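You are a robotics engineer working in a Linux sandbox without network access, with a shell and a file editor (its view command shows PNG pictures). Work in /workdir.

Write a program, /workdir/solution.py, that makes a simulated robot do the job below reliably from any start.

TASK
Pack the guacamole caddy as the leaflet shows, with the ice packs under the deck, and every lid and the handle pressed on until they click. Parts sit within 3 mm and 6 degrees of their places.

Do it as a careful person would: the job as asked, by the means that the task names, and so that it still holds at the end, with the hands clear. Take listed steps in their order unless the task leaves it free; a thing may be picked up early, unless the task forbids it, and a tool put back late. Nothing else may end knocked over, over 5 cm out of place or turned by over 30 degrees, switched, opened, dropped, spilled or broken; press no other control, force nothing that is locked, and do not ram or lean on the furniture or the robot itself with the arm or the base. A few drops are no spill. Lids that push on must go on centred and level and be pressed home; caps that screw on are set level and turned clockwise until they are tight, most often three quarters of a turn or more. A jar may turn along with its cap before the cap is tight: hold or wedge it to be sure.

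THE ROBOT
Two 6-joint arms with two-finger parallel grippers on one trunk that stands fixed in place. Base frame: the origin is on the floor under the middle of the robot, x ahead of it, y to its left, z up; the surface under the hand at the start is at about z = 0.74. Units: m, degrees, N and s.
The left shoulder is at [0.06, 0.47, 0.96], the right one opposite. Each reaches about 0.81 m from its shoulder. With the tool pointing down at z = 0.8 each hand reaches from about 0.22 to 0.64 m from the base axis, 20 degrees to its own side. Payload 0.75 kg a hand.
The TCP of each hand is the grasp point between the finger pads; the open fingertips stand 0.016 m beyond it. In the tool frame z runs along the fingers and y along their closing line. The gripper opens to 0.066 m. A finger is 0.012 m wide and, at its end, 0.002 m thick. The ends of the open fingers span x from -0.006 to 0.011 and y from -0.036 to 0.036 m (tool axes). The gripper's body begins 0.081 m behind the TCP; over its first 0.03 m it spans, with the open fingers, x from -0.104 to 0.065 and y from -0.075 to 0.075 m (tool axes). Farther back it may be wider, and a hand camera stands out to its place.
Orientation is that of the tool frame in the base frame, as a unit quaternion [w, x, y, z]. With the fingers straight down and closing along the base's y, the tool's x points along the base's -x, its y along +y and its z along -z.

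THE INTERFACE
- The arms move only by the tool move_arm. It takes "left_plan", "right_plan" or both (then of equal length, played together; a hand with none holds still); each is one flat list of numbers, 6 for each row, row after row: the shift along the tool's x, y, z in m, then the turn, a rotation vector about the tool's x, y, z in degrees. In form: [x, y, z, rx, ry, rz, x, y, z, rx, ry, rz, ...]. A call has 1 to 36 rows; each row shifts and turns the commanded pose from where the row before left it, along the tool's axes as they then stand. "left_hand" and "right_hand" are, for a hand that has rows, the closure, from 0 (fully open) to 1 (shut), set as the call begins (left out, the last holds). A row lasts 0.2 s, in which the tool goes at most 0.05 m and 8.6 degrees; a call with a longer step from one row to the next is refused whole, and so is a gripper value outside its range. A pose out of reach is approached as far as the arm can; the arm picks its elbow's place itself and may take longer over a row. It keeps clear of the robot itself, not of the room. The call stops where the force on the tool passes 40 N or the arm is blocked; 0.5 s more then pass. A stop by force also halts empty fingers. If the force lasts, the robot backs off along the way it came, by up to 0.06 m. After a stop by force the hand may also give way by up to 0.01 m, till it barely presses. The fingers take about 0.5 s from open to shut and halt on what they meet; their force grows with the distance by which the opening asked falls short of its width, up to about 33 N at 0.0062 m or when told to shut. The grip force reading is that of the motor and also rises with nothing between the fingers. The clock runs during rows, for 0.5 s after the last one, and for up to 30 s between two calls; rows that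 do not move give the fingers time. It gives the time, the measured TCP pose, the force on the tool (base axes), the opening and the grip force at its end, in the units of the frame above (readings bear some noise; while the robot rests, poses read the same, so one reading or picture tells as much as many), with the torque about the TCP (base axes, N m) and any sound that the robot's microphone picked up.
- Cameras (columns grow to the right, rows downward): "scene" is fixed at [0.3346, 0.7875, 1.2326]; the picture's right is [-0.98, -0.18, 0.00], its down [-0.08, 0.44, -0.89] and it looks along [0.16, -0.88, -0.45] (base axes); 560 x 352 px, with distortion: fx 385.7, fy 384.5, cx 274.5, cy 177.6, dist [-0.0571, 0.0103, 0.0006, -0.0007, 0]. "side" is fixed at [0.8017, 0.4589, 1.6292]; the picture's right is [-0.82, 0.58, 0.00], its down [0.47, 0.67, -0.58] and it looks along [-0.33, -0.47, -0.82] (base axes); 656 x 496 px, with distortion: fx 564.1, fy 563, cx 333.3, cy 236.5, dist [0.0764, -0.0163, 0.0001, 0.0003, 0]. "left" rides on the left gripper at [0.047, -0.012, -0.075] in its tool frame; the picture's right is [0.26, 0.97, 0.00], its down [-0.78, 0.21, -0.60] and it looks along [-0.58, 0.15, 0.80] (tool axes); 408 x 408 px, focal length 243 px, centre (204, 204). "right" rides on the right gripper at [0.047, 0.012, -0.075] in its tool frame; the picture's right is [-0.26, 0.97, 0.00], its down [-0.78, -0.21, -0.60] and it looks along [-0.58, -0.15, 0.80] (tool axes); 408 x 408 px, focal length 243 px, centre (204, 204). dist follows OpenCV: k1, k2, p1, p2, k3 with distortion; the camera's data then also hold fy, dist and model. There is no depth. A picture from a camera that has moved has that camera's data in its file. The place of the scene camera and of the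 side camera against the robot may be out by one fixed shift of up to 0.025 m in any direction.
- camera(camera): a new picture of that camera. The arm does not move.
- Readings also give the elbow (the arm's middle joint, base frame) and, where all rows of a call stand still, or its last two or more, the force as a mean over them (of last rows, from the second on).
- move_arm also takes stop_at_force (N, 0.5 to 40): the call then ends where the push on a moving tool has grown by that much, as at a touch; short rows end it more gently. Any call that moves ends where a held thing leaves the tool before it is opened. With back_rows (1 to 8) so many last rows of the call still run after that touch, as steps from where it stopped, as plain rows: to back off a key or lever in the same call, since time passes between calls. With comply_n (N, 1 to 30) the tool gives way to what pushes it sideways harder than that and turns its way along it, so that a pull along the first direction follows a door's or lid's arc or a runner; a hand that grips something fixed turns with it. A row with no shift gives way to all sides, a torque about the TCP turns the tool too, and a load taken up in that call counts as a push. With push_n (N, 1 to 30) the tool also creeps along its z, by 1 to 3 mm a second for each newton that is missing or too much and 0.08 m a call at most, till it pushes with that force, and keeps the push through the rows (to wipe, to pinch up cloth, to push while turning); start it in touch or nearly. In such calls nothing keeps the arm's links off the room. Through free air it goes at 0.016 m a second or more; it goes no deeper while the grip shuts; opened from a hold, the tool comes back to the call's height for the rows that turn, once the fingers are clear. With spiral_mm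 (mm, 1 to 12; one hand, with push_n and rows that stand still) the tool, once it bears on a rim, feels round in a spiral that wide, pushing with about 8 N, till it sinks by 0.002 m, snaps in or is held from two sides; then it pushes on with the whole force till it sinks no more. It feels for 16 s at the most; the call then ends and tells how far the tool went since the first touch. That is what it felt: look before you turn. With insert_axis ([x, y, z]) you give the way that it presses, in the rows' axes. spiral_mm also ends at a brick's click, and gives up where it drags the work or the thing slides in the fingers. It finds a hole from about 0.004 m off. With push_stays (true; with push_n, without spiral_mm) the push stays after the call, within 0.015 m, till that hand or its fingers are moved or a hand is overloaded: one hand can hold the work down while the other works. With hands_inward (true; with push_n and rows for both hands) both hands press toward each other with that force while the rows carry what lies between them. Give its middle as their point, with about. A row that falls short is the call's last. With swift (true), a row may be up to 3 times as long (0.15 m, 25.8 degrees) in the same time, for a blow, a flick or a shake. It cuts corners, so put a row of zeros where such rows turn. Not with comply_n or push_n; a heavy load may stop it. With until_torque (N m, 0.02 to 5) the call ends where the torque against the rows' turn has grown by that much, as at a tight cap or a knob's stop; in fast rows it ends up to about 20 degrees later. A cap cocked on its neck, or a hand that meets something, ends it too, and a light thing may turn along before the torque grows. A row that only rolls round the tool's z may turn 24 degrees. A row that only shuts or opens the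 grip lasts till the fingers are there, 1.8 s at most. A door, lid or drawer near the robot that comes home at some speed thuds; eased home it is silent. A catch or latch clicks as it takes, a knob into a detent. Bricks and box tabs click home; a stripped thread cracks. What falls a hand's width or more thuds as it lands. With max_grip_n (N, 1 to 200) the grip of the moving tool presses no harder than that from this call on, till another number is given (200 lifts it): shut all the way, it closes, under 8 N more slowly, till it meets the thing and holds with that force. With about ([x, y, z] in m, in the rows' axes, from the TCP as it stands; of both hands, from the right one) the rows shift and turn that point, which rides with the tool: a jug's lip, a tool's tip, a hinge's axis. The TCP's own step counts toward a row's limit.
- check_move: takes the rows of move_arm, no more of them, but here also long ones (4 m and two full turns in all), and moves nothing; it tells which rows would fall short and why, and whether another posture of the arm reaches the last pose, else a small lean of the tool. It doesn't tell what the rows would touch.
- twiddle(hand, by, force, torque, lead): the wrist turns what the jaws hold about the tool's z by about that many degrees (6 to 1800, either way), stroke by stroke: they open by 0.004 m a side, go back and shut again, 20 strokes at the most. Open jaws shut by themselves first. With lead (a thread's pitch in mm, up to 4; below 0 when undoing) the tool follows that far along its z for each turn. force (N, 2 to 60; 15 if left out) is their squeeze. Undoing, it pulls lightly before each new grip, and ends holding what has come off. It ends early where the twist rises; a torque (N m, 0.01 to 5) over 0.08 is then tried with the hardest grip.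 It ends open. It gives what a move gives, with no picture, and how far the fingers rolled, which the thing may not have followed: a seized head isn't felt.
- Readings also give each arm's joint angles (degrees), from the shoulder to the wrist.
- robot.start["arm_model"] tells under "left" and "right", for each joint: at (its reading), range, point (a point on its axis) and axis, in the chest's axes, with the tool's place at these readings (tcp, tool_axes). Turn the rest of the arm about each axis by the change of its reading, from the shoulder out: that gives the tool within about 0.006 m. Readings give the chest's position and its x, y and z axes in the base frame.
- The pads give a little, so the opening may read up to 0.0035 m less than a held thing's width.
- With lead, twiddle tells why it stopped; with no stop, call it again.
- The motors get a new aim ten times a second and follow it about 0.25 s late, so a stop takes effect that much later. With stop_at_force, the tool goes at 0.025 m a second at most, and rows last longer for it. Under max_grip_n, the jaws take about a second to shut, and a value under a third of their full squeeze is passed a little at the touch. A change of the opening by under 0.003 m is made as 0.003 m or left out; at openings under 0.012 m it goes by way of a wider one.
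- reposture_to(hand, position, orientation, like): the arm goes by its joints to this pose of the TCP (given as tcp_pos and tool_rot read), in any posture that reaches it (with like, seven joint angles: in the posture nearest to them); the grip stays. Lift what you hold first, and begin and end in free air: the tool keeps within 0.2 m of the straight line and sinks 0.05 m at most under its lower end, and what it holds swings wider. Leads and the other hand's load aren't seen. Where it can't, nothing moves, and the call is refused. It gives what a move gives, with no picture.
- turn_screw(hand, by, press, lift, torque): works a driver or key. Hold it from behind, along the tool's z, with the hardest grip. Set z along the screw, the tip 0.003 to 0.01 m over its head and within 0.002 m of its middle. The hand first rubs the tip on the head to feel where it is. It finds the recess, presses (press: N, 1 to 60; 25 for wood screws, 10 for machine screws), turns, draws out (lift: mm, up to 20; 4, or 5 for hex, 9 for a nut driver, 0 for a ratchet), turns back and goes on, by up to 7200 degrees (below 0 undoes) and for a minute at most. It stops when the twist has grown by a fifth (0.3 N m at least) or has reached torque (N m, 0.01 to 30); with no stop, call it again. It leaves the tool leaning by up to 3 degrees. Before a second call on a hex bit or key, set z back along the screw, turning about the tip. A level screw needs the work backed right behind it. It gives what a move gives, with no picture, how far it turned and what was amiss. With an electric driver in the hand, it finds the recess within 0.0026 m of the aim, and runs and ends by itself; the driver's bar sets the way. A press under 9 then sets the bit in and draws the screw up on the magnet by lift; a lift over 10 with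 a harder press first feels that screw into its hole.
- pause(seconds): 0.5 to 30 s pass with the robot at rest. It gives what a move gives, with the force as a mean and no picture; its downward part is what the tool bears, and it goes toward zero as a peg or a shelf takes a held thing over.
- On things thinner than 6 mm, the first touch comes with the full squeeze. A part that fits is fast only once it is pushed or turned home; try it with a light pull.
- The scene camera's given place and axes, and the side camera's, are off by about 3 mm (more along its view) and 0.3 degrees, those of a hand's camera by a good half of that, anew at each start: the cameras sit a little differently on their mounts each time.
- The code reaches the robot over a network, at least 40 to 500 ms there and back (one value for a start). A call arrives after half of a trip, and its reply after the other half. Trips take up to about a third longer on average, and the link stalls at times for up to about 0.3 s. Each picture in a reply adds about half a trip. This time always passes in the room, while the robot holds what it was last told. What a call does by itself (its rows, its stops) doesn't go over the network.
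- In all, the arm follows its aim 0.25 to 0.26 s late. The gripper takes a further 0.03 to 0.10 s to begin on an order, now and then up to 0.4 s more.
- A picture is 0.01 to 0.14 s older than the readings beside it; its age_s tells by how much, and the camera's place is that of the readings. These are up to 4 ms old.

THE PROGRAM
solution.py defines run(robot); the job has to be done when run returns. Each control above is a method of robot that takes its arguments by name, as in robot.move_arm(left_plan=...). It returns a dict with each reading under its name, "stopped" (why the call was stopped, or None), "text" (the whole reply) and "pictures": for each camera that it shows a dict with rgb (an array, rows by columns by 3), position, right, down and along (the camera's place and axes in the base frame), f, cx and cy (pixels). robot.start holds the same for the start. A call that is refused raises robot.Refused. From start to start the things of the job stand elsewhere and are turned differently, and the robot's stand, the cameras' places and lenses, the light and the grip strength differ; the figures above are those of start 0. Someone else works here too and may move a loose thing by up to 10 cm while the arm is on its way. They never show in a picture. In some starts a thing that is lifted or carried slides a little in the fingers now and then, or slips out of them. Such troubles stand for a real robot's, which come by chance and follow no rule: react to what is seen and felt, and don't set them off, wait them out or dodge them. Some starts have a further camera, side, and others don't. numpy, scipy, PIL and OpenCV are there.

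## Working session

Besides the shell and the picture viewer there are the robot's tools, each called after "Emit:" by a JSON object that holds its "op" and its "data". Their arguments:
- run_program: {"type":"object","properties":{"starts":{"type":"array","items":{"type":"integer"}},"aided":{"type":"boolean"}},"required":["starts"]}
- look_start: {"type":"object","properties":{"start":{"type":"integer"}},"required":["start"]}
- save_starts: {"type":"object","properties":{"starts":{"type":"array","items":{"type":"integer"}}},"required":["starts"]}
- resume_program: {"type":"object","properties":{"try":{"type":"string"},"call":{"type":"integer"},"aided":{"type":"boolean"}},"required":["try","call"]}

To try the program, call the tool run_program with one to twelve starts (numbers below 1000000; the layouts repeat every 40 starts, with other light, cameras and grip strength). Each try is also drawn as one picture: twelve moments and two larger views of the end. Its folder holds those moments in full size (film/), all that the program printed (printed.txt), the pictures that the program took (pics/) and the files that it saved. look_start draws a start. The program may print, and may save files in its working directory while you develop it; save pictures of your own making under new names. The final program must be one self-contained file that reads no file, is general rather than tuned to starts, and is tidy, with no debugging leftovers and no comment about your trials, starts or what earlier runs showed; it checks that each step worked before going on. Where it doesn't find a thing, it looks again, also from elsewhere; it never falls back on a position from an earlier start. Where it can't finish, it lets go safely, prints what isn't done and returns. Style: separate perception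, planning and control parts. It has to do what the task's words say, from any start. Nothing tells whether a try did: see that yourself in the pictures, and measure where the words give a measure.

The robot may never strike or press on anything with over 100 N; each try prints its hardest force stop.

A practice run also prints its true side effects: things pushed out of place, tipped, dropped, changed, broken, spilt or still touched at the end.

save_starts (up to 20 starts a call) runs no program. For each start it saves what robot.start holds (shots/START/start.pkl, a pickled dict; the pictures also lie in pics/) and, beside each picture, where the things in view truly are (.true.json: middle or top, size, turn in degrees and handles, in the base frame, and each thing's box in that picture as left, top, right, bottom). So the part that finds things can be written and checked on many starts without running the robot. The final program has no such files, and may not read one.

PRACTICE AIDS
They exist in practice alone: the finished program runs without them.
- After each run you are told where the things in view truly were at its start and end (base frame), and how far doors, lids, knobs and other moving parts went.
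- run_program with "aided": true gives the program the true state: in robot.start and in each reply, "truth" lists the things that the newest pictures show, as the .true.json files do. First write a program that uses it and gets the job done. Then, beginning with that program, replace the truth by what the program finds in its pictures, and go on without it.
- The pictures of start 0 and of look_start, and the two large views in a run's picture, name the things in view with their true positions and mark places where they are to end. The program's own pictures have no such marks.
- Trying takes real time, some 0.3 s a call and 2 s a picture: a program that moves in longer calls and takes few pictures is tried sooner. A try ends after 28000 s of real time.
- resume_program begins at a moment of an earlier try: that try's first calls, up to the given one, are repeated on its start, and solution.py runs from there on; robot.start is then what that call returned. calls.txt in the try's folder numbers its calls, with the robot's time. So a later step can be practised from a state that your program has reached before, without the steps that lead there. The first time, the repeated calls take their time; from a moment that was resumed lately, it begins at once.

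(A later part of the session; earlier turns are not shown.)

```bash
            raise Trouble(f"the {part.kind} left the fingers")
        if stopped:
            raise Trouble(f"the {arm.side} hand was stopped: {stopped}")

    def travel(self, arm, goal):
        arm.follow(self.planner.route(arm, goal))
        self.check(arm)

    def lift(self, arm, height):
        arm.glide(self.planner.tucked(arm, raised(arm.world(), height)), 8 * MM)
        self.check(arm)

    def park(self, arm):
        if distance(arm.world(), PARKING[arm.side]) > 0.06:
            self.travel(arm, PARKING[arm.side])

    def sight(self, arm, part):
        """Takes a picture, and tells whether a part was made out in it."""
        view = self.scene.look(arm)
        if part.found and part.seen_in is not view:
            self.scene.recover(view, part)
        return part.seen_in is view

    def visit(self, arm, point, part, ranges=(0.16, 0.22, 0.28)):
        """Looks for a part from a place that shows a point."""
        if self.load and self.grasp.arm is arm:
            arm = arm.peer
        else:
            self.park(arm.peer)
        pose = next(self.planner.viewpoints(arm, point, ranges), None)
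        if pose is None:
            return False
        if arm.width < WIDEST - 3 * MM:
            self.lift(arm, 20 * MM)
            arm.jaws(WIDEST)
        self.travel(arm, pose)
        return self.sight(arm, part)

    def settle(self, arm, goal, focus, size, within):
        """Trims a hand's pose by its readings."""
        for _ in range(4):
            step = gap(goal @ frame(focus), arm.world() @ frame(focus))
            if np.linalg.norm(step * [1, 1, 0.3, size / 2, size / 2, size]) < within:
                break
            arm.trim(goal, focus, size)
            self.check(arm)

    def seize(self, part, grasp):
        """Closes a hand on a part, looking twice on the way in."""
        arm, grip, planned = grasp.arm, grasp.grip, part.world()
        self.park(arm.peer)
        arm.jaws(grip.opening * MM)
        brink = part.shape.high[2] - grip.floor * MM
        self.travel(arm, raised(planned @ grasp.hold, brink + 50 * MM))
        self.scene.loosen(part)
        for height in (brink + 8 * MM, 0):
            if not self.sight(arm, part):
                self.scene.lose(part)
                raise Trouble(f"the {part.kind} is not where it was")
            if (np.abs(gap(part.world(), planned)) > spread(15, 15, 12, 12 if part.period else 360)).any():
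                raise Trouble(f"the {part.kind} has moved")
            arm.glide(raised(part.world() @ grasp.hold, height), 8 * MM)
            self.check(arm)
            self.scene.shake(part, SETTLED)
        self.settle(arm, part.world() @ grasp.hold, 0 * Z, 0.03, 1.2 * MM)
        arm.jaws(0, SQUEEZE.get(part.kind, 200))
        if not -5 * MM < arm.width - grip.width * MM < 3 * MM:
            bite = arm.width
            arm.jaws(grip.opening * MM)
            self.scene.shake(part, LOOSE)
            raise Trouble(f"the fingers closed to {bite / MM:.0f} mm on the {part.kind}")
        self.load, self.grasp, self.bite = part, grasp, arm.width
        arm.friction.weigh(WEIGHTS.get(part.kind, 0.5))
        self.scene.pinch(part, arm, grasp.hold)

    def take(self, part, grasp):
        self.seize(part, grasp)
        self.lift(grasp.arm, 45 * MM)
        self.scene.slip(part)
        self.sight(grasp.arm, part)

    def release(self, parent=None):
        """Opens the fingers a little, and draws them up and away."""
        part, (_, arm, grip, _), self.load = self.load, self.grasp, None
        self.scene.attach(part, parent)
        self.scene.shake(part, SETTLED)
        arm.friction.weigh(0)
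        arm.jaws((grip.width + (3 if part.kind == "ice" else 7)) * MM)
        self.lift(arm, part.shape.high[2] - grip.floor * MM + 45 * MM)

    def watch(self, carrier):
        """Lets the other hand's camera look on, as long as it is in doubt how the load stands to its carrier."""
        part, arm = self.load, self.grasp.arm.peer
        for _ in range(3):
            pose = None
            if part.doubt(self.scene.between(part, carrier)) > 0.7 * MM:
                pose = self.planner.lookout(arm, part, carrier)
            if pose is None:
                return
            if arm.width < WIDEST - 3 * MM:
                arm.jaws(WIDEST)
            if distance(pose, arm.world()) > MM:
                self.travel(arm, pose)
            self.sight(arm, part)

    def align(self, carrier, goal, height):
        """Brings the load over its goal, till a picture shows that it is there."""
        part, arm = self.load, self.grasp.arm
        for _ in range(5):
            self.settle(arm, raised(goal(), height) @ inverse(part.local), part.local[:3, 3], part.size, 0.5 * MM)
            self.scene.slip(part, 0.3)
            self.sight(arm, part)
            self.watch(carrier)
            if misfit(part, goal()) < 0.7 * MM:
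                return
            if misfit(part, goal()) > 20 * MM:
                raise Trouble(f"the {carrier.kind} has moved")

    def sink(self, goal, mouth):
        """Lowers the load onto its goal in short steps, till it is there or sticks. Below mouth it is guided."""
        part, arm, stalls = self.load, self.grasp.arm, 0
        left = above(part, goal)
        while left > 0.5 * MM:
            aim = raised(goal, max(left - 6 * MM, -MM)) @ inverse(part.local)
            arm.trim(aim, part.local[:3, 3], part.size, True, 2 * stalls)
            self.check(arm)
            before, left = left, above(part, goal)
            if before - left < MM:
                stalls += 1
                if left < 1.5 * MM or stalls > (3 if left < mouth else misfit(part, goal) < 1.2 * MM):
                    break

    def snap(self, goal, clicks):
        """Presses the load on, harder each time, till it has clicked. Without a click it must at least be home."""
        part, arm = self.load, self.grasp.arm
        for newtons in (9, 14, 20, 26, 32):
            if arm.clicks > clicks and above(part, goal) < 2.5 * MM:
                return True
            arm.press(newtons, part.world()[:3, 3])
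            self.check(arm)
        return arm.clicks > clicks or above(part, goal) < 0.5 * MM

    def approach(self, place, depth):
        """Brings the load to just over a place, and gives the likeness of the place that it is turned to."""
        part, grasp = self.load, self.grasp
        like = self.planner.setting(grasp._replace(hold=inverse(part.local)), part, place())[1]
        if like is None:
            like = self.planner.setting(grasp, part, place())[1]
        if like is None:
            raise Trouble(f"the {part.kind} can't be brought there as it is held")
        self.park(grasp.arm.peer)
        self.travel(grasp.arm, raised(place() @ like, depth + 30 * MM) @ inverse(part.local))
        self.scene.slip(part)
        self.sight(grasp.arm, part)
        return like

    def set_down(self, spot):
        """Stands the load on the table."""
        part, arm = self.load, self.grasp.arm
        goal = spot @ self.approach(lambda: spot, 0)
        arm.glide(raised(goal, HOVER) @ inverse(part.local), 8 * MM)
        self.sink(goal, np.inf)
        if above(part, goal) > 8 * MM:
            raise Trouble(f"the {part.kind} met something {above(part, goal) / MM:.0f} mm above the table")
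        self.release()
        self.scene.stand(part, 2 * SETTLED)
        self.sight(arm, part)

    def insert(self, seat):
        """Sets the load into a seat, lifting it for another attempt if it catches on the edge, and lets go."""
        part, arm = self.load, self.grasp.arm
        self.scene.shake(self.scene.base, spread(0.5, 0, 0, 0.2))
        like, clicks = self.approach(lambda: place_of(seat), seat.depth), arm.clicks
        self.watch(seat.carrier)
        for probe in PROBES:

            def goal():
                return place_of(seat) @ frame(probe) @ like

            arm.glide(raised(goal(), seat.depth + HOVER) @ inverse(part.local), 8 * MM)
            self.check(arm)
            self.align(seat.carrier, goal, seat.depth + HOVER)
            self.sink(goal(), seat.depth - 3 * MM)
            self.scene.shake(self.scene.base, spread(1, 0, 0, 0.4))
            if seat.snaps and (above(part, goal()) < seat.depth - 2.5 * MM or arm.clicks > clicks):
                if self.snap(goal(), clicks):
                    break
            elif not seat.snaps and above(part, goal()) < min(seat.depth / 3, 3 * MM):
                break
            self.scene.slip(part)
        else:
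            raise Trouble(f"the {part.kind} sticks {above(part, place_of(seat)) / MM:.0f} mm above its place")
        self.release(self.scene.base)

    def verify(self, arm, part, seat):
        """Makes sure by a picture that a part sits in its seat."""
        if not (self.sight(arm, part) and not fault(part, seat)):
            self.scene.shake(part, SETTLED)
            if not self.visit(arm, part.world()[:3, 3], part):
                self.scene.lose(part)
                raise Trouble(f"the {part.kind} is not to be seen in its place")
        if fault(part, seat):
            raise Trouble(fault(part, seat))
        self.scene.level(part, seat.carrier, seat.pose[2, 3])

    def draw(self, base, grasp, goal):
        """Slides the base over the board by its wall."""
        arm = grasp.arm
        self.seize(base, grasp)
        poses = [raised(pose, 1.5 * MM) for pose in self.planner.sweep(base.world(), goal, 18)] + [goal]
        arm.follow([pose @ inverse(base.local) for pose in poses], touching=True)
        self.check(arm)
        self.release()
        self.scene.stand(base, LOOSE / 2)
        self.sight(arm, base)
E
python - <<'E'
s=open('/workdir/src/h_task.py').read()
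a=s.index('class Packer:')
s=s[:a]+'''class Packer:
    """Works through the leaflet, one step at a time; each step starts from whatever the last one left."""

    def __init__(self, robot):
        self.robot, self.left, self.right = robot, Arm(robot, "left"), Arm(robot, "right")
        self.left.peer, self.right.peer = self.right, self.left
        self.scene = Scene([self.left, self.right])
        self.planner = Planner(self.scene)
        self.hands = Hands(self.scene, self.planner)
        self.seats, self.packed = leaflet(self.scene), []
        self.berthed, self.failures = False, 0

    def survey(self):
        views = []
        for arm in self.scene.arms:
            for x, y, z, azimuth, pitch in SURVEY[arm.side]:
                arm.glide(self.planner.tucked(arm, pointing((x, y, z), azimuth, pitch)), 0.04)
                views.append(View(arm, arm.picture()))
        self.scene.open_with(views)

    def seek(self, part):
        """Looks for a part from one viewpoint after another, beginning where it was last."""
        for arm, point in self.planner.round(part.world()[:3, 3]):
            if not part.found:
                self.hands.visit(arm, point, part, (0.2, 0.25, 0.3))
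        if not part.found:
            raise Trouble(f"the {part.kind} is nowhere to be seen")

    def stage(self, part, grasps, goal, bodies, limit=np.inf):
        """Puts a part on the table, from where the right hand brings it to a goal for less than limit; else False."""
        plan = self.planner.relay(part, grasps, self.right, goal, bodies)
        if plan is None or plan[2] > limit:
            return False
        if self.hands.load is not part:
            self.hands.take(part, plan[0])
        self.hands.set_down(plan[1])
        return True

    def put_aside(self):
        """Frees the hand that holds something."""
        part, grasp = self.hands.load, self.hands.grasp
        if part is self.scene.base:
            self.hands.release()
            self.scene.stand(part)
            return
        seat = next(seat for seat in self.seats[len(self.packed):] if seat.kind == part.kind)
        if not self.stage(part, [grasp], self.foresee(seat), []):
            raise Trouble(f"there is no room to put the {part.kind} down")

    def foresee(self, seat):
        """About where a seat will be once the base is in reach and the parts below it are in."""
        if seat.carrier is self.scene.base:
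            return (seat.carrier.world() if self.berthed else self.planner.reserved[-1][1]) @ seat.pose
        return self.foresee(next(each for each in self.seats if each.kind == seat.carrier.kind)) @ seat.pose

    def fetch_base(self):
        """One step toward having the base within the right hand's reach: clears a part away, or draws the base."""
        base = self.scene.base
        berth, blocking = self.planner.berth(self.right, base)
        self.planner.reserved = [(base.shape, pose) for pose in self.planner.sweep(base.world(), berth)]
        if blocking:
            part = blocking[0]
            goal = self.foresee(next(seat for seat in self.seats if seat.kind == part.kind))
            if not self.stage(part, self.planner.grasps(part, self.scene.arms), goal, []):
                raise Trouble(f"the {part.kind} can't be cleared away")
            return
        grasp = self.planner.transfer(base, self.planner.grasps(base, [self.right]), berth)
        if grasp is None:
            raise Trouble("the base can't be reached")
        self.hands.draw(base, grasp, berth)
        self.planner.reserved, self.berthed = [], True

    def fill(self, seat):
        """One step toward filling a seat: brings a part into it, or nearer."""
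        goal, part = place_of(seat), self.hands.load
        if part is None:
            part = min((each for each in self.scene.of_kind(seat.kind) if each not in self.packed),
                       key=lambda each: (each.parent is None, not each.found, each.world()[0, 3]))
            self.seek(part)
            grasps = self.planner.grasps(part, self.scene.arms)
            grasp = self.planner.transfer(part, grasps, goal)
            limit = grasp.cost - 2 if grasp else np.inf
            if limit > 9 and self.stage(part, grasps, goal, self.scene.bodies(part), limit):
                return
            if grasp is None:
                raise Trouble(f"the {part.kind} can't be reached")
            self.hands.take(part, grasp)
        self.hands.insert(seat)
        self.hands.verify(self.hands.grasp.arm, part, seat)
        self.packed.append(part)
        self.failures = 0

    def step(self):
        seat, load = self.seats[len(self.packed)], self.hands.load
        if self.scene.ground is None:
            self.survey()
            for part in self.scene.parts:
                self.seek(part)
        elif load and (self.failures % 2 == 0 or load.kind != seat.kind or not self.berthed):
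            self.put_aside()
        elif not self.scene.base.found:
            self.seek(self.scene.base)
        elif not self.berthed:
            self.fetch_base()
        else:
            self.fill(seat)

    def work(self):
        while len(self.packed) < len(self.seats) and self.failures < PATIENCE:
            try:
                self.step()
            except (Trouble, self.robot.Refused) as trouble:
                print(f"Trying again: {trouble}")
                self.failures += 1

    def finish(self):
        """Leaves the hands empty and clear, and says what is left undone."""
        for action in (self.put_aside, self.hands.release):
            if self.hands.load:
                with suppress(Trouble, self.robot.Refused):
                    action()
        for arm in self.scene.arms:
            with suppress(Trouble, self.robot.Refused):
                self.hands.park(arm)
        undone = [seat.kind for seat in self.seats[len(self.packed):]]
        print(f"Not packed: {', '.join(undone)}." if undone else "The caddy is packed.")


def run(robot):
    packer = Packer(robot)
    packer.work()
    packer.finish()
'''
s=s.replace('SURVEY = {','PATIENCE = 8\nSURVEY = {')
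open('/workdir/src/h_task.py','w').write(s)
s=open('/workdir/src/a_geometry.py').read()
s=s.replace("from copy import copy\n","from contextlib import suppress\nfrom copy import copy\n")
open('/workdir/src/a_geometry.py','w').write(s)

s=open('/workdir/src/z_dev.py').read()
s=s.replace("""            if rep['stopped'] or extra:""","""            extra+=[rep['heard']] if 'heard' in rep else []
            if rep['stopped'] or extra:""").replace("('click','sound','thud','short','reach','slid','left the')","('short','reach','slid','left the')")
s=s.replace("""    for n in('take','put','draw'): trace(Hands,n,0)
    for n in('release','travel','align'): trace(Hands,n,1)
    for n in('sink','snap'): trace(Hands,n,1,True)""","""    for n in('take','insert','set_down','draw','verify','visit'): trace(Hands,n,0)
    for n in('release','travel','align'): trace(Hands,n,1)
    trace(Hands,'snap',1,True); trace(Planner,'lookout',2,True)
    for n in('fill','fetch_base','seek','put_aside'): trace(Packer,n,0)
    sink0=Hands.sink; watch0=Hands.watch
    def sink(self,goal,mouth):
        m=misfit(self.load,goal); sink0(self,goal,mouth); log(' #%d SINK'%Log.n,self.load.kind,'from',m*1000,'to',misfit(self.load,goal)*1000,'left',above(self.load,goal)*1000)
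    def watch(self,carrier):
        d=lambda:'%.2f'%(self.load.doubt(self.scene.between(self.load,carrier))*1000)
        b=d(); watch0(self,carrier); log('   doubt',b,d())
    Hands.sink=sink; Hands.watch=watch
    lev0=Scene.level
    def level(self,p,c,h):
        s=next(s for s in leaflet(self) if s.kind==p.kind and s.carrier is c and distance(place_of(s),p.world())<.02); rel=inverse(place_of(s))@p.world()
        log('SEATED',p.kind,rel[:3,3]*1000,'tilt',tilt_of(rel),'yaw',wrap(yaw_of(rel),p.period or 1)); lev0(self,p,c,h)
    Scene.level=level""")
s=s.replace("log('TROUBLE',e); print('#%d TROUBLE'%Log.n,e)","log('#%d TROUBLE'%Log.n,e)")
s=s.replace("""        n=len(self.packed); step0(self)
        if len(self.packed)>n:
            p=self.packed[-1]; s=self.seats[n]; rel=inverse(place_of(s))@p.world(); log('SEATED',p.kind,rel[:3,3]*1000,'tilt',tilt_of(rel),'yaw',wrap(yaw_of(rel),p.period or 1))
""","""        if self.failures>=DEV.get('fails',99): raise SystemExit
        step0(self)
""")
s=s.replace("""        if isinstance(o,View): return ('none',0)
""","""        if isinstance(o,View): return ('view',(o.arm.side,o.focal,tuple(o.centre)))
""")
s=s.replace("""'none':lambda k:None,""","""'none':lambda k:None,'view':stub,""")
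s=s.replace("class Un(","""def stub(k):
    v=View.__new__(View); v.side,v.focal,v.centre=k[0],k[1],np.array(k[2]); v.image=np.zeros((408,408,1),np.uint8); return v
def mend(sc):
    if not hasattr(sc,'views'): sc.views={a:stub((a.side,243.,(203.5,203.5))) for a in sc.arms}
    for a,v in sc.views.items(): v.arm,v.q=a,a.q
    for p in sc.parts:
        if 'found' not in p.__dict__: p.found=p.local is not None
        p.size=p.shape.high[1]
    sc.arms[0].peer,sc.arms[1].peer=sc.arms[::-1]
class Un(""")
s=s.replace("""        u=Un(f); u.robot=robot; return u.load()""","""        u=Un(f); u.robot=robot; o=u.load(); mend(o['scene'] if isinstance(o,dict) else o.scene); return o""")
s=s.replace("P.seats=leaflet(P.scene); P.work()","""P.seats=leaflet(P.scene)
            if not hasattr(P,'failures'):
                P.failures=0; P.robot=spy; P.hands.load=None
                for p,t in zip(P.packed,P.seats): P.scene.level(p,t.carrier,t.pose[2,3])
            P.work(); P.finish()""")
open('/workdir/src/z_dev.py','w').write(s)
s=open('/workdir/tools/t_survey.py').read()
s=s.replace("; V=[]\n","; V=[]; sc.arms[0].peer,sc.arms[1].peer=sc.arms[::-1]\n")
open('/workdir/tools/t_survey.py','w').write(s)
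s=open('/workdir/tools/t_plan.py').read()
s=s.replace("p.local=po\n","p.local=po; p.found=True\n").replace("sc=Scene(A)\n","sc=Scene(A); A[0].peer,A[1].peer=A[::-1]\n")
open('/workdir/tools/t_plan.py','w').write(s)
E
python -m pyflakes --version 2>/dev/null; cd tools; cat > x.py <<'E'
from dbg import *
sc,v,d=look('017_start0/look444.pkl'); pl=Planner(sc)
for f in ('199','237','292','444'):
    import glob
    f=sorted(g for g in glob.glob('/workdir/runs/017_start0/look*.pkl') if g[-7:-4]>=f)[0].split('runs/')[1]
    sc,v,d=look(f); pl=Planner(sc); p=[p for p in sc.parts if p.parent in sc.arms]
    if not p: continue
    p=p[0]; c=next(s.carrier for s in leaflet(sc) if s.kind==p.kind)
    t=time.time(); r=pl.lookout(sc.arms[0],p,c); print(f,p.kind,p.doubt(sc.between(p,c))*1000,show(r),time.time()-t)
E
python x.py; python t_survey.py 0
```

```text
017_start0/look203.pkl deck 0.998982569139867 [364.82 -34.94 985.42]/az-33/p40 1.1906206607818604
017_start0/look292.pkl red 0.3669393853257959  0.15920209884643555
017_start0/look444.pkl cover 0.3980066716553419  0.7654075622558594
  0 deck 268 0.91;  0 deck 266 0.61;  0 deck 270 0.59;  0 ice 51 0.93;  0 cover 35 0.89;  1 deck 293 0.84;  1 ice 59 0.96;  1 ice 36 0.95;  2 deck 350 0.85;  2 ice 52 0.96;  3 deck 119 0.84;  3 ice 30 0.90;  3 ice 44 0.95;  3 lid 22 0.58;  3 lid 18 0.55;  4 cover 47 0.91;  4 red 38 0.84;  4 purple 46 0.87;  4 green 58 0.82;  4 yellow 53 0.87;  4 lid 55 0.72;  4 lid 55 0.74;  4 lid 57 0.79;  4 lid 57 0.77;  4 lid 46 0.80;  4 shaker 31 0.86;  4 handle 97 0.88;  5 red 60 0.87;  5 yellow 77 0.89;  5 shaker 37 0.92;  5 handle 145 0.87;  5 green 88 0.87;  5 lid 65 0.85;  5 lid 67 0.90;  5 lid 65 0.86;  6 deck 43 0.85;  6 cover 59 0.91;  6 red 64 0.87;  6 purple 29 0.84;  6 green 69 0.88;  6 yellow None;  6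 lid 45 0.85;  6 lid 62 0.81;  6 shaker None;  6 handle None;  6 base 341 0.86;  7 base 176 0.88;  7 ice 23 0.73;  7 ice 21 0.73;  7 cover 68 0.92;  7 red 57 0.83;  7 purple 46 0.87;  7 green 29 0.90;  7 yellow 48 0.83;  7 lid None;  7 lid 44 0.72;  7 lid 44 0.71;  7 handle 21 0.90;  7 lid 53 0.72;  7 lid 53 0.71;  7 lid 45 0.64;  7 lid 45 0.65;  8 base 41 0.85;  8 cover 45 0.86;  8 red 93 0.90;  8 purple 55 0.93;  8 green 84 0.85;  8 yellow 67 0.89;  8 lid 76 0.82;  8 lid 80 0.75;  8 lid 80 0.76;  8 shaker 49 0.92;  8 handle 63 0.82;  8 lid 104 0.79;  8 lid 105 0.80;  9 base 324 0.85;  9 deck 53 0.95;  9 ice None;  9 cover 127 0.91;  9 red None;  9 tub 271 0.91;  0 base 120 0.85;  0 deck 269 0.90;  0 ice 52 0.93;  0 tub 67 0.91;  0 cover 35 0.88;  1 base 206 0.81;  1 deck 294 0.84;  1 ice 60 0.95;  1 ice 38 0.95;  1 tub 78 0.96;  2 base 20 0.75;  2 base 21 0.74;  2 deck 351 0.85;  2 ice 52 0.96;  3 deck 119 0.83;  3 ice 29 0.95;  3 ice 44 0.95;  4 cover 47 0.92;  4 red 39 0.86;  4 purple 47 0.91;  4 green 58 0.82;  4 yellow 44 0.90;  4 lid 46 0.81;  4 lid None;  4 shaker 31 0.84;  4 handle 98 0.88;  5 base 101 0.81;  5 red 62 0.87;  5 green 89 0.87;  5 yellow 72 0.90;  5 lid 67 0.90;  5 lid 65 0.86;  5 shaker 38 0.92;  5 handle 145 0.87;  6 base 339 0.86;  6 deck 32 0.94;  6 tub 82 0.93;  6 cover 60 0.91;  6 red 62 0.87;  6 purple 28 0.90;  6 green 69 0.88;  6 yellow None;  6 lid 45 0.84;  6 lid 62 0.78;  6 lid 62 0.83;  6 shaker None;  6 handle None;  7 base 172 0.89;  7 ice 23 0.75;  7 ice 23 0.77;  7 tub 117 0.85;  7 cover 68 0.93;  7 red 56 0.85;  7 purple 46 0.87;  7 green 30 0.90;  7 yellow 48 0.85;  7 lid None;  7 lid 44 0.81;  7 handle 21 0.87;  8 base 41 0.84;  8 cover 44 0.86;  8 red 93 0.92;  8 purple 54 0.92;  8 green 84 0.86;  8 yellow 68 0.90;  8 lid 76 0.82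;  8 lid 80 0.76;  8 lid 80 0.77;  8 shaker 49 0.92;  8 handle 63 0.83;  9 base 304 0.86;  9 deck 56 0.90;  9 ice None;  9 tub 271 0.91;  9 cover 127 0.91;  9 red None;  9 base 316 0.84;  9 tub 269 0.91;  9 cover 126 0.91;  8 base 39 0.85;  8 cover 45 0.85;  8 red 92 0.91;  8 purple 55 0.92;  8 green 84 0.88;  8 yellow 67 0.90;  8 lid 104 0.79;  8 lid 104 0.79;  8 lid 79 0.78;  8 lid 80 0.77;  8 lid 76 0.81;  8 shaker 49 0.92;  7 base 172 0.88;  7 tub 118 0.85;  7 cover 68 0.92;  7 red 58 0.84;  7 purple 46 0.88;  7 green 31 0.90;  7 yellow 47 0.83;  7 lid 52 0.72;  7 lid 52 0.74;  7 lid 45 0.65;  7 lid 45 0.65;  7 lid 43 0.84;  7 lid 52 0.72;  7 lid 52 0.75;  7 lid 45 0.65;  7 lid 44 0.65;  6 base 343 0.86;  6 tub 83 0.93;  6 cover 59 0.91;  6 red 63 0.86;  6 purple 28 0.87;  6 green 69 0.87;  6 yellow None;  6 lid 61 0.84;  6 shaker None;  6 lid 44 0.86;  6 lid 23 0.49;  6 lid 24 0.49;  6 lid 24 0.48;  6 lid 24 0.45;  5 base 100 0.78;  5 base 100 0.79;  5 red 62 0.88;  5 green 87 0.87;  5 yellow 73 0.91;  5 lid 65 0.85;  5 lid 67 0.88;  5 shaker 38 0.91;  5 handle 144 0.86;  4 cover 47 0.92;  4 red 39 0.86;  4 purple 47 0.91;  4 green 58 0.83;  4 yellow 45 0.89;  4 lid None;  4 lid 46 0.80;  4 shaker 31 0.83;  4 handle 98 0.87;  4 lid 55 0.72;  4 lid 55 0.72;  4 lid 56 0.76;  4 lid 56 0.75;  3 ice 28 0.95;  3 ice 44 0.96;  3 ice 28 0.96;  3 lid 19 0.52;  3 lid 18 0.60;  2 ice 52 0.96;  2 deck 351 0.85;  2 deck 355 0.50;  2 deck 356 0.50;  1 base 195 0.83;  1 deck 301 0.83;  1 ice 38 0.95;  1 ice 60 0.95;  1 tub 78 0.95;  0 base 117 0.85;  0 deck 268 0.88;  0 ice 51 0.92;  0 tub 67 0.91;  0 cover 35 0.89;  0 base 116 0.85;  0 deck 269 0.90;  0 ice 51 0.92;  0 tub 66 0.91;  0 cover 35 0.89;  1 base 205 0.82;  1 deck 297 0.84;  1 ice 37 0.95;  1 ice 61 0.96;  1 tub 81 0.96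;  2 base 21 0.79;  2 base 21 0.75;  2 deck 348 0.85;  2 ice 51 0.96;  3 deck 119 0.84;  3 ice 44 0.95;  3 ice 29 0.95;  4 cover 47 0.92;  4 red 39 0.85;  4 purple 47 0.91;  4 green 58 0.82;  4 yellow 45 0.89;  4 lid None;  4 lid 46 0.81;  4 shaker 31 0.82;  4 handle 98 0.88;  5 base 99 0.80;  5 base 101 0.81;  5 red 62 0.88;  5 green 89 0.86;  5 yellow 74 0.92;  5 lid 65 0.84;  5 lid 67 0.90;  5 shaker 38 0.92;  5 handle 145 0.88;  6 base 342 0.86;  6 deck 30 0.92;  6 tub 83 0.92;  6 cover 59 0.91;  6 red 61 0.86;  6 purple 30 0.88;  6 green 70 0.90;  6 yellow None;  6 lid 62 0.77;  6 lid 62 0.83;  6 lid 46 0.84;  6 shaker None;  6 handle None;  7 base 174 0.88;  7 ice 23 0.72;  7 ice 23 0.74;  7 tub 116 0.85;  7 cover 68 0.92;  7 red 57 0.84;  7 purple 46 0.86;  7 green 30 0.90;  7 yellow 47 0.82;  7 lid 44 0.80;  7 lid None;  7 handle 21 0.87;  8 base 40 0.86;  8 cover 44 0.85;  8 red 93 0.91;  8 purple 56 0.91;  8 green 82 0.86;  8 yellow 68 0.89;  8 lid 80 0.75;  8 lid 80 0.77;  8 lid 76 0.81;  8 shaker 49 0.92;  8 handle 62 0.81;  9 base 304 0.86;  9 deck 57 0.89;  9 ice None;  9 tub 269 0.91;  9 cover 127 0.91;  9 red None;  2 deck 351 0.85;  2 deck 359 0.50;  2 deck 358 0.50;  2 ice 52 0.96;  5 red 60 0.87;  5 green 86 0.87;  5 yellow 73 0.92;  5 lid 64 0.84;  5 lid 66 0.91;  5 lid 64 0.86;  5 shaker 38 0.83;  5 handle 145 0.86;  8 red 93 0.91;  8 green 85 0.84;  8 yellow 68 0.88;  8 lid 76 0.83;  8 lid 80 0.78;  8 lid 79 0.75;  8 shaker 41 0.72;  8 shaker 49 0.81;  8 handle 63 0.82;  8 cover 74 0.45;  8 cover 74 0.47;  8 purple 55 0.92;  8 lid 104 0.79;  8 lid 104 0.79;  1 deck 304 0.83;  1 ice 36 0.95;  1 ice 60 0.96;  4 red 38 0.87;  4 purple 47 0.89;  4 green 57 0.82;  4 yellow 45 0.91;  4 lid 47 0.77;  4 lid 46 0.81;  4 lid None;  4 shaker 32 0.66;  4 shaker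 31 0.64;  4 handle 98 0.88;  4 cover 45 0.91;  4 lid 55 0.72;  4 lid 55 0.74;  4 lid 57 0.77;  4 lid 56 0.76;  7 ice 22 0.81;  7 cover 68 0.92;  7 red 57 0.83;  7 purple 47 0.86;  7 green 29 0.91;  7 yellow 48 0.84;  7 lid None;  7 lid 44 0.72;  7 lid 44 0.75;  7 handle 21 0.89;  7 base 174 0.88;  7 lid 53 0.72;  7 lid 53 0.71;  7 lid 45 0.65;  7 lid 44 0.63;  0 base 118 0.85;  0 deck 269 0.90;  0 ice 51 0.92;  0 cover 34 0.86;  3 deck 119 0.83;  3 ice 44 0.95;  3 ice 31 0.86;  3 lid 18 0.54;  3 lid 20 0.59;  6 base 340 0.85;  6 deck 37 0.91;  6 cover 59 0.91;  6 red 65 0.88;  6 purple 28 0.91;  6 green 68 0.89;  6 yellow None;  6 lid 46 0.86;  6 lid 62 0.81;  6 shaker None;  6 handle None;  9 base 321 0.84;  9 deck 56 0.91;  9 ice None;  9 cover 127 0.91;  9 red None;  9 tub 269 0.91;  0 base 116 0.85;  0 deck 271 0.90;  0 ice 51 0.92;  0 tub 67 0.91;  0 cover 35 0.89;  1 base 204 0.81;  1 deck 297 0.84;  1 ice 36 0.95;  1 ice 60 0.96;  1 tub 76 0.95;  2 base 21 0.75;  2 base 20 0.79;  2 deck 356 0.84;  2 ice 51 0.96;  3 deck 118 0.83;  3 ice 44 0.95;  3 ice 28 0.95;  4 cover 47 0.92;  4 red 38 0.84;  4 purple 47 0.89;  4 green 57 0.80;  4 yellow 45 0.89;  4 lid 47 0.77;  4 lid 46 0.81;  4 lid None;  4 shaker 31 0.81;  4 handle 98 0.88;  5 base 99 0.78;  5 base 100 0.79;  5 red 61 0.86;  5 green 88 0.84;  5 yellow 74 0.91;  5 lid 67 0.90;  5 lid 65 0.85;  5 shaker 38 0.77;  5 shaker 38 0.78;  5 handle 145 0.89;  6 base 340 0.85;  6 deck 32 0.91;  6 tub 83 0.93;  6 cover 60 0.91;  6 red 64 0.88;  6 purple 29 0.85;  6 green 69 0.88;  6 yellow None;  6 lid 46 0.84;  6 lid 62 0.84;  6 shaker None;  6 handle None;  7 base 174 0.89;  7 ice 24 0.79;  7 ice 22 0.81;  7 tub 117 0.86;  7 cover 68 0.92;  7 red 58 0.84;  7 purple 47 0.88;  7 green 29 0.91;  7 yellow 48 0.82;  7 lid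 None;  7 lid 44 0.80;  7 handle 21 0.87;  8 base 41 0.85;  8 cover 44 0.86;  8 red 94 0.91;  8 purple 55 0.92;  8 green 85 0.87;  8 yellow 66 0.91;  8 lid 76 0.81;  8 lid 80 0.78;  8 lid 79 0.77;  8 shaker 49 0.81;  8 handle 63 0.83;  9 base 304 0.86;  9 deck 57 0.89;  9 ice None;  9 tub 270 0.91;  9 cover 126 0.91;  9 red None;  0 board 141 0.81;  1 board 72 0.78;  2 board 56 0.86;  3 board 89 0.84;  4 board 126 0.78;  5 board 60 0.85;  6 board 13 0.79;  7 board 159 0.77;  8 board 122 0.71;  9 board 80 0.87;  0 deck 271 0.91;  0 ice 51 0.93;  0 cover 35 0.88;  1 base 204 0.82;  1 deck 295 0.84;  1 ice 60 0.96;  1 ice 36 0.95;  2 base 21 0.78;  2 base 21 0.75;  2 deck 350 0.85;  2 ice 52 0.96;  3 deck 121 0.85;  3 ice 30 0.93;  3 ice 44 0.95;  4 cover 46 0.91;  4 red 39 0.86;  4 purple 47 0.89;  4 green 57 0.80;  4 yellow 44 0.89;  4 lid 46 0.83;  4 shaker 31 0.84;  4 handle 98 0.86;  4 lid 53 0.90;  4 lid 51 0.92;  4 lid 53 0.90;  5 base 102 0.81;  5 red 61 0.86;  5 green 88 0.88;  5 yellow 74 0.90;  5 lid 67 0.90;  5 lid 65 0.85;  5 shaker 39 0.93;  5 handle 145 0.86;  6 base 337 0.86;  6 deck 32 0.93;  6 tub 82 0.93;  6 cover 59 0.91;  6 red 65 0.88;  6 purple 29 0.84;  6 green 68 0.88;  6 yellow None;  6 lid 46 0.84;  6 lid 61 0.84;  6 shaker None;  6 handle None;  7 base 174 0.89;  7 ice 22 0.74;  7 ice 21 0.72;  7 tub 117 0.85;  7 cover 68 0.92;  7 red 58 0.83;  7 purple 46 0.84;  7 green 30 0.91;  7 yellow 47 0.83;  7 lid None;  7 lid 44 0.71;  7 lid 44 0.70;  7 lid 45 0.88;  7 lid 52 0.92;  7 handle 20 0.87;  8 base 42 0.84;  8 cover 47 0.84;  8 red 93 0.90;  8 purple 55 0.91;  8 green 84 0.84;  8 yellow 66 0.89;  8 lid 76 0.81;  8 lid 79 0.75;  8 lid 80 0.76;  8 lid 92 0.86;  8 lid 81 0.93;  8 shaker 49 0.92;  8 handle 63 0.83;  9 base 302 0.86;  9 deck 56 0.91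;  9 ice None;  9 tub 270 0.91;  9 cover 127 0.91;  9 red None;  0 board 141 0.84;  1 board 74 0.79;  2 board 56 0.86;  3 board 90 0.86;  4 board 102 0.90;  5 board 61 0.85;  6 board 13 0.83;  7 board 128 0.88;  8 board 85 0.87;  9 board 80 0.87;0: 33s off[5. 0.] 0.1 med [0.17 0.39 0.05] board[ 0. -0.] ag[156. 155. 153.] MISSING []
```

```bash
cd /workdir && ls && wc -l src/*.py
```

```text
build.py
exp
pics
runs
shots
solution.py
src
start0
tools
view
   197 src/a_geometry.py
    91 src/b_parts.py
   321 src/c_vision.py
   335 src/d_scene.py
   281 src/e_planning.py
   245 src/f_arm.py
   269 src/g_hands.py
   143 src/h_task.py
   181 src/z_dev.py
  2063 total
```

```bash
cd /workdir && cat src/g_hands.py
```

```text
# ======================================================================
# Control: taking, carrying and setting parts
# ======================================================================


class Trouble(Exception):
    """A step did not work out; the text says what was seen or felt."""


LOOSE, SETTLED = spread(5, 1, 1, 5), spread(1, 1, 1, 1)
PARKING = {"left": pointing((0.28, 0.38, 1.02)), "right": pointing((0.28, -0.47, 1.02))}
SQUEEZE = {kind: 18 for kind in ("tub", *CUP_HOLES)}
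WEIGHTS = {"ice": 1.2, "deck": 1.8, "tub": 2.5, "handle": 1.2}
# Where to aim, against the middle of a seat, as one attempt follows another.
PROBES = np.array([(0, 0, 0)] * 3 + [(1, 1, 0), (-1, -1, 0), (1, -1, 0), (-1, 1, 0)]) * MM
HOVER = 4 * MM


def misfit(part, goal):
    """How far a part's foot is off a goal sideways, at the worse end."""
    return np.linalg.norm((carry(part.world(), part.ends()) - carry(goal, part.ends()))[:, :2], axis=1).max()


def above(part, goal):
    return (part.world() - goal)[2, 3]


def fault(part, seat):
    """What is wrong with the way that a part sits in its seat; None if nothing is."""
    local = inverse(place_of(seat)) @ part.world()
    aside, high = np.hypot(*local[:2, 3]) / MM, local[2, 3] / MM
    askew = max(tilt_of(local), abs(wrap(yaw_of(local), part.period)) if part.period else 0)
    if aside > 2.4 or abs(high) > (1.6 if part.kind == "ice" else 2.4) or askew > 4:
        return f"the {part.kind} sits {aside:.1f} mm aside, {high:.1f} mm high and {askew:.0f} degrees askew"
    return None


class Hands:
    """The moves of both hands, each checked by the cameras and the readings."""

    def __init__(self, scene, planner):
        self.scene, self.planner = scene, planner
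        self.load = self.grasp = self.bite = None

    def check(self, arm):
        stopped = arm.stopped
        if stopped:
            arm.move(np.zeros((2, 6)))
        if self.load and self.grasp.arm is arm and arm.width < self.bite - min(4 * MM, self.bite / 2):
            part, self.load = self.load, None
            self.scene.lose(part)
            arm.friction.weigh(0)
            raise Trouble(f"the {part.kind} left the fingers")
        if stopped:
            raise Trouble(f"the {arm.side} hand was stopped: {stopped}")

    def travel(self, arm, goal):
        arm.follow(self.planner.route(arm, goal))
        self.check(arm)

    def lift(self, arm, height):
        arm.glide(self.planner.tucked(arm, raised(arm.world(), height)), 8 * MM)
        self.check(arm)

    def park(self, arm):
        if distance(arm.world(), PARKING[arm.side]) > 0.06:
            self.travel(arm, PARKING[arm.side])

    def sight(self, arm, part):
        """Takes a picture, and tells whether a part was made out in it."""
        view = self.scene.look(arm)
        if part.found and part.seen_in is not view:
            self.scene.recover(view, part)
        return part.seen_in is view

    def visit(self, arm, point, part, ranges=(0.16, 0.22, 0.28)):
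        """Looks for a part from a place that shows a point."""
        if self.load and self.grasp.arm is arm:
            arm = arm.peer
        else:
            self.park(arm.peer)
        pose = next(self.planner.viewpoints(arm, point, ranges), None)
        if pose is None:
            return False
        if arm.width < WIDEST - 3 * MM:
            self.lift(arm, 20 * MM)
            arm.jaws(WIDEST)
        self.travel(arm, pose)
        return self.sight(arm, part)

    def settle(self, arm, goal, focus, size, within):
        """Trims a hand's pose by its readings."""
        for _ in range(4):
            step = gap(goal @ frame(focus), arm.world() @ frame(focus))
            if np.linalg.norm(step * [1, 1, 0.3, size / 2, size / 2, size]) < within:
                break
            arm.trim(goal, focus, size)
            self.check(arm)

    def seize(self, part, grasp):
        """Closes a hand on a part, looking twice on the way in."""
        arm, grip, planned = grasp.arm, grasp.grip, part.world()
        self.park(arm.peer)
        arm.jaws(grip.opening * MM)
        brink = part.shape.high[2] - grip.floor * MM
        self.travel(arm, raised(planned @ grasp.hold, brink + 50 * MM))
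        self.scene.loosen(part)
        for height in (brink + 8 * MM, 0):
            if not self.sight(arm, part):
                self.scene.lose(part)
                raise Trouble(f"the {part.kind} is not where it was")
            if (np.abs(gap(part.world(), planned)) > spread(15, 15, 12, 12 if part.period else 360)).any():
                raise Trouble(f"the {part.kind} has moved")
            arm.glide(raised(part.world() @ grasp.hold, height), 8 * MM)
            self.check(arm)
            self.scene.shake(part, SETTLED)
        self.settle(arm, part.world() @ grasp.hold, 0 * Z, 0.03, 1.2 * MM)
        arm.jaws(0, SQUEEZE.get(part.kind, 200))
        if not -5 * MM < arm.width - grip.width * MM < 3 * MM:
            bite = arm.width
            arm.jaws(grip.opening * MM)
            self.scene.shake(part, LOOSE)
            raise Trouble(f"the fingers closed to {bite / MM:.0f} mm on the {part.kind}")
        self.load, self.grasp, self.bite = part, grasp, arm.width
        arm.friction.weigh(WEIGHTS.get(part.kind, 0.5))
        self.scene.pinch(part, arm, grasp.hold)

    def take(self, part, grasp):
        self.seize(part, grasp)
        self.lift(grasp.arm, 45 * MM)
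        self.scene.slip(part)
        self.sight(grasp.arm, part)

    def release(self, parent=None):
        """Opens the fingers a little, and draws them up and away."""
        part, (_, arm, grip, _), self.load = self.load, self.grasp, None
        self.scene.attach(part, parent)
        self.scene.shake(part, SETTLED)
        arm.friction.weigh(0)
        arm.jaws((grip.width + (3 if part.kind == "ice" else 7)) * MM)
        self.lift(arm, part.shape.high[2] - grip.floor * MM + 45 * MM)

    def watch(self, carrier):
        """Lets the other hand's camera look on, as long as it is in doubt how the load stands to its carrier."""
        part, arm = self.load, self.grasp.arm.peer
        for _ in range(3):
            pose = None
            if part.doubt(self.scene.between(part, carrier)) > 0.7 * MM:
                pose = self.planner.lookout(arm, part, carrier)
            if pose is None:
                return
            if arm.width < WIDEST - 3 * MM:
                arm.jaws(WIDEST)
            if distance(pose, arm.world()) > MM:
                self.travel(arm, pose)
            self.sight(arm, part)

    def align(self, carrier, goal, height):
        """Brings the load over its goal, till a picture shows that it is there."""
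        part, arm = self.load, self.grasp.arm
        for _ in range(5):
            self.settle(arm, raised(goal(), height) @ inverse(part.local), part.local[:3, 3], part.size, 0.5 * MM)
            self.scene.slip(part, 0.3)
            self.sight(arm, part)
            self.watch(carrier)
            if misfit(part, goal()) < 0.7 * MM:
                return
            if misfit(part, goal()) > 20 * MM:
                raise Trouble(f"the {carrier.kind} has moved")

    def sink(self, goal, mouth):
        """Lowers the load onto its goal in short steps, till it is there or sticks. Below mouth it is guided."""
        part, arm, stalls = self.load, self.grasp.arm, 0
        left = above(part, goal)
        while left > 0.5 * MM:
            aim = raised(goal, max(left - 6 * MM, -MM)) @ inverse(part.local)
            arm.trim(aim, part.local[:3, 3], part.size, True, 2 * stalls)
            self.check(arm)
            before, left = left, above(part, goal)
            if before - left < MM:
                stalls += 1
                if left < 1.5 * MM or stalls > (3 if left < mouth else misfit(part, goal) < 1.2 * MM):
                    break

    def snap(self, goal, clicks):
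        """Presses the load on, harder each time, till it has clicked. Without a click it must at least be home."""
        part, arm = self.load, self.grasp.arm
        for newtons in (9, 14, 20, 26, 32):
            if arm.clicks > clicks and above(part, goal) < 2.5 * MM:
                return True
            arm.press(newtons, part.world()[:3, 3])
            self.check(arm)
        return arm.clicks > clicks or above(part, goal) < 0.5 * MM

    def approach(self, place, depth):
        """Brings the load to just over a place, and gives the likeness of the place that it is turned to."""
        part, grasp = self.load, self.grasp
        like = self.planner.setting(grasp._replace(hold=inverse(part.local)), part, place())[1]
        if like is None:
            like = self.planner.setting(grasp, part, place())[1]
        if like is None:
            raise Trouble(f"the {part.kind} can't be brought there as it is held")
        self.park(grasp.arm.peer)
        self.travel(grasp.arm, raised(place() @ like, depth + 30 * MM) @ inverse(part.local))
        self.scene.slip(part)
        self.sight(grasp.arm, part)
        return like

    def set_down(self, spot):
        """Stands the load on the table."""
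        part, arm = self.load, self.grasp.arm
        goal = spot @ self.approach(lambda: spot, 0)
        arm.glide(raised(goal, HOVER) @ inverse(part.local), 8 * MM)
        self.sink(goal, np.inf)
        if above(part, goal) > 8 * MM:
            raise Trouble(f"the {part.kind} met something {above(part, goal) / MM:.0f} mm above the table")
        self.release()
        self.scene.stand(part, 2 * SETTLED)
        self.sight(arm, part)

    def insert(self, seat):
        """Sets the load into a seat, lifting it for another attempt if it catches on the edge, and lets go."""
        part, arm = self.load, self.grasp.arm
        self.scene.shake(self.scene.base, spread(0.5, 0, 0, 0.2))
        like, clicks = self.approach(lambda: place_of(seat), seat.depth), arm.clicks
        self.watch(seat.carrier)
        for probe in PROBES:

            def goal():
                return place_of(seat) @ frame(probe) @ like

            arm.glide(raised(goal(), seat.depth + HOVER) @ inverse(part.local), 8 * MM)
            self.check(arm)
            self.align(seat.carrier, goal, seat.depth + HOVER)
            self.sink(goal(), seat.depth - 3 * MM)
            self.scene.shake(self.scene.base, spread(1, 0, 0, 0.4))
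            if seat.snaps and (above(part, goal()) < seat.depth - 2.5 * MM or arm.clicks > clicks):
                if self.snap(goal(), clicks):
                    break
            elif not seat.snaps and above(part, goal()) < min(seat.depth / 3, 3 * MM):
                break
            self.scene.slip(part)
        else:
            raise Trouble(f"the {part.kind} sticks {above(part, place_of(seat)) / MM:.0f} mm above its place")
        self.release(self.scene.base)

    def verify(self, arm, part, seat):
        """Makes sure by a picture that a part sits in its seat."""
        if not (self.sight(arm, part) and not fault(part, seat)):
            self.scene.shake(part, SETTLED)
            if not self.visit(arm, part.world()[:3, 3], part):
                self.scene.lose(part)
                raise Trouble(f"the {part.kind} is not to be seen in its place")
        if fault(part, seat):
            raise Trouble(fault(part, seat))
        self.scene.level(part, seat.carrier, seat.pose[2, 3])

    def draw(self, base, grasp, goal):
        """Slides the base over the board by its wall."""
        arm = grasp.arm
        self.seize(base, grasp)
        poses = [raised(pose, 1.5 * MM) for pose in self.planner.sweep(base.world(), goal, 18)] + [goal]
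        arm.follow([pose @ inverse(base.local) for pose in poses], touching=True)
        self.check(arm)
        self.release()
        self.scene.stand(base, LOOSE / 2)
        self.sight(arm, base)
```

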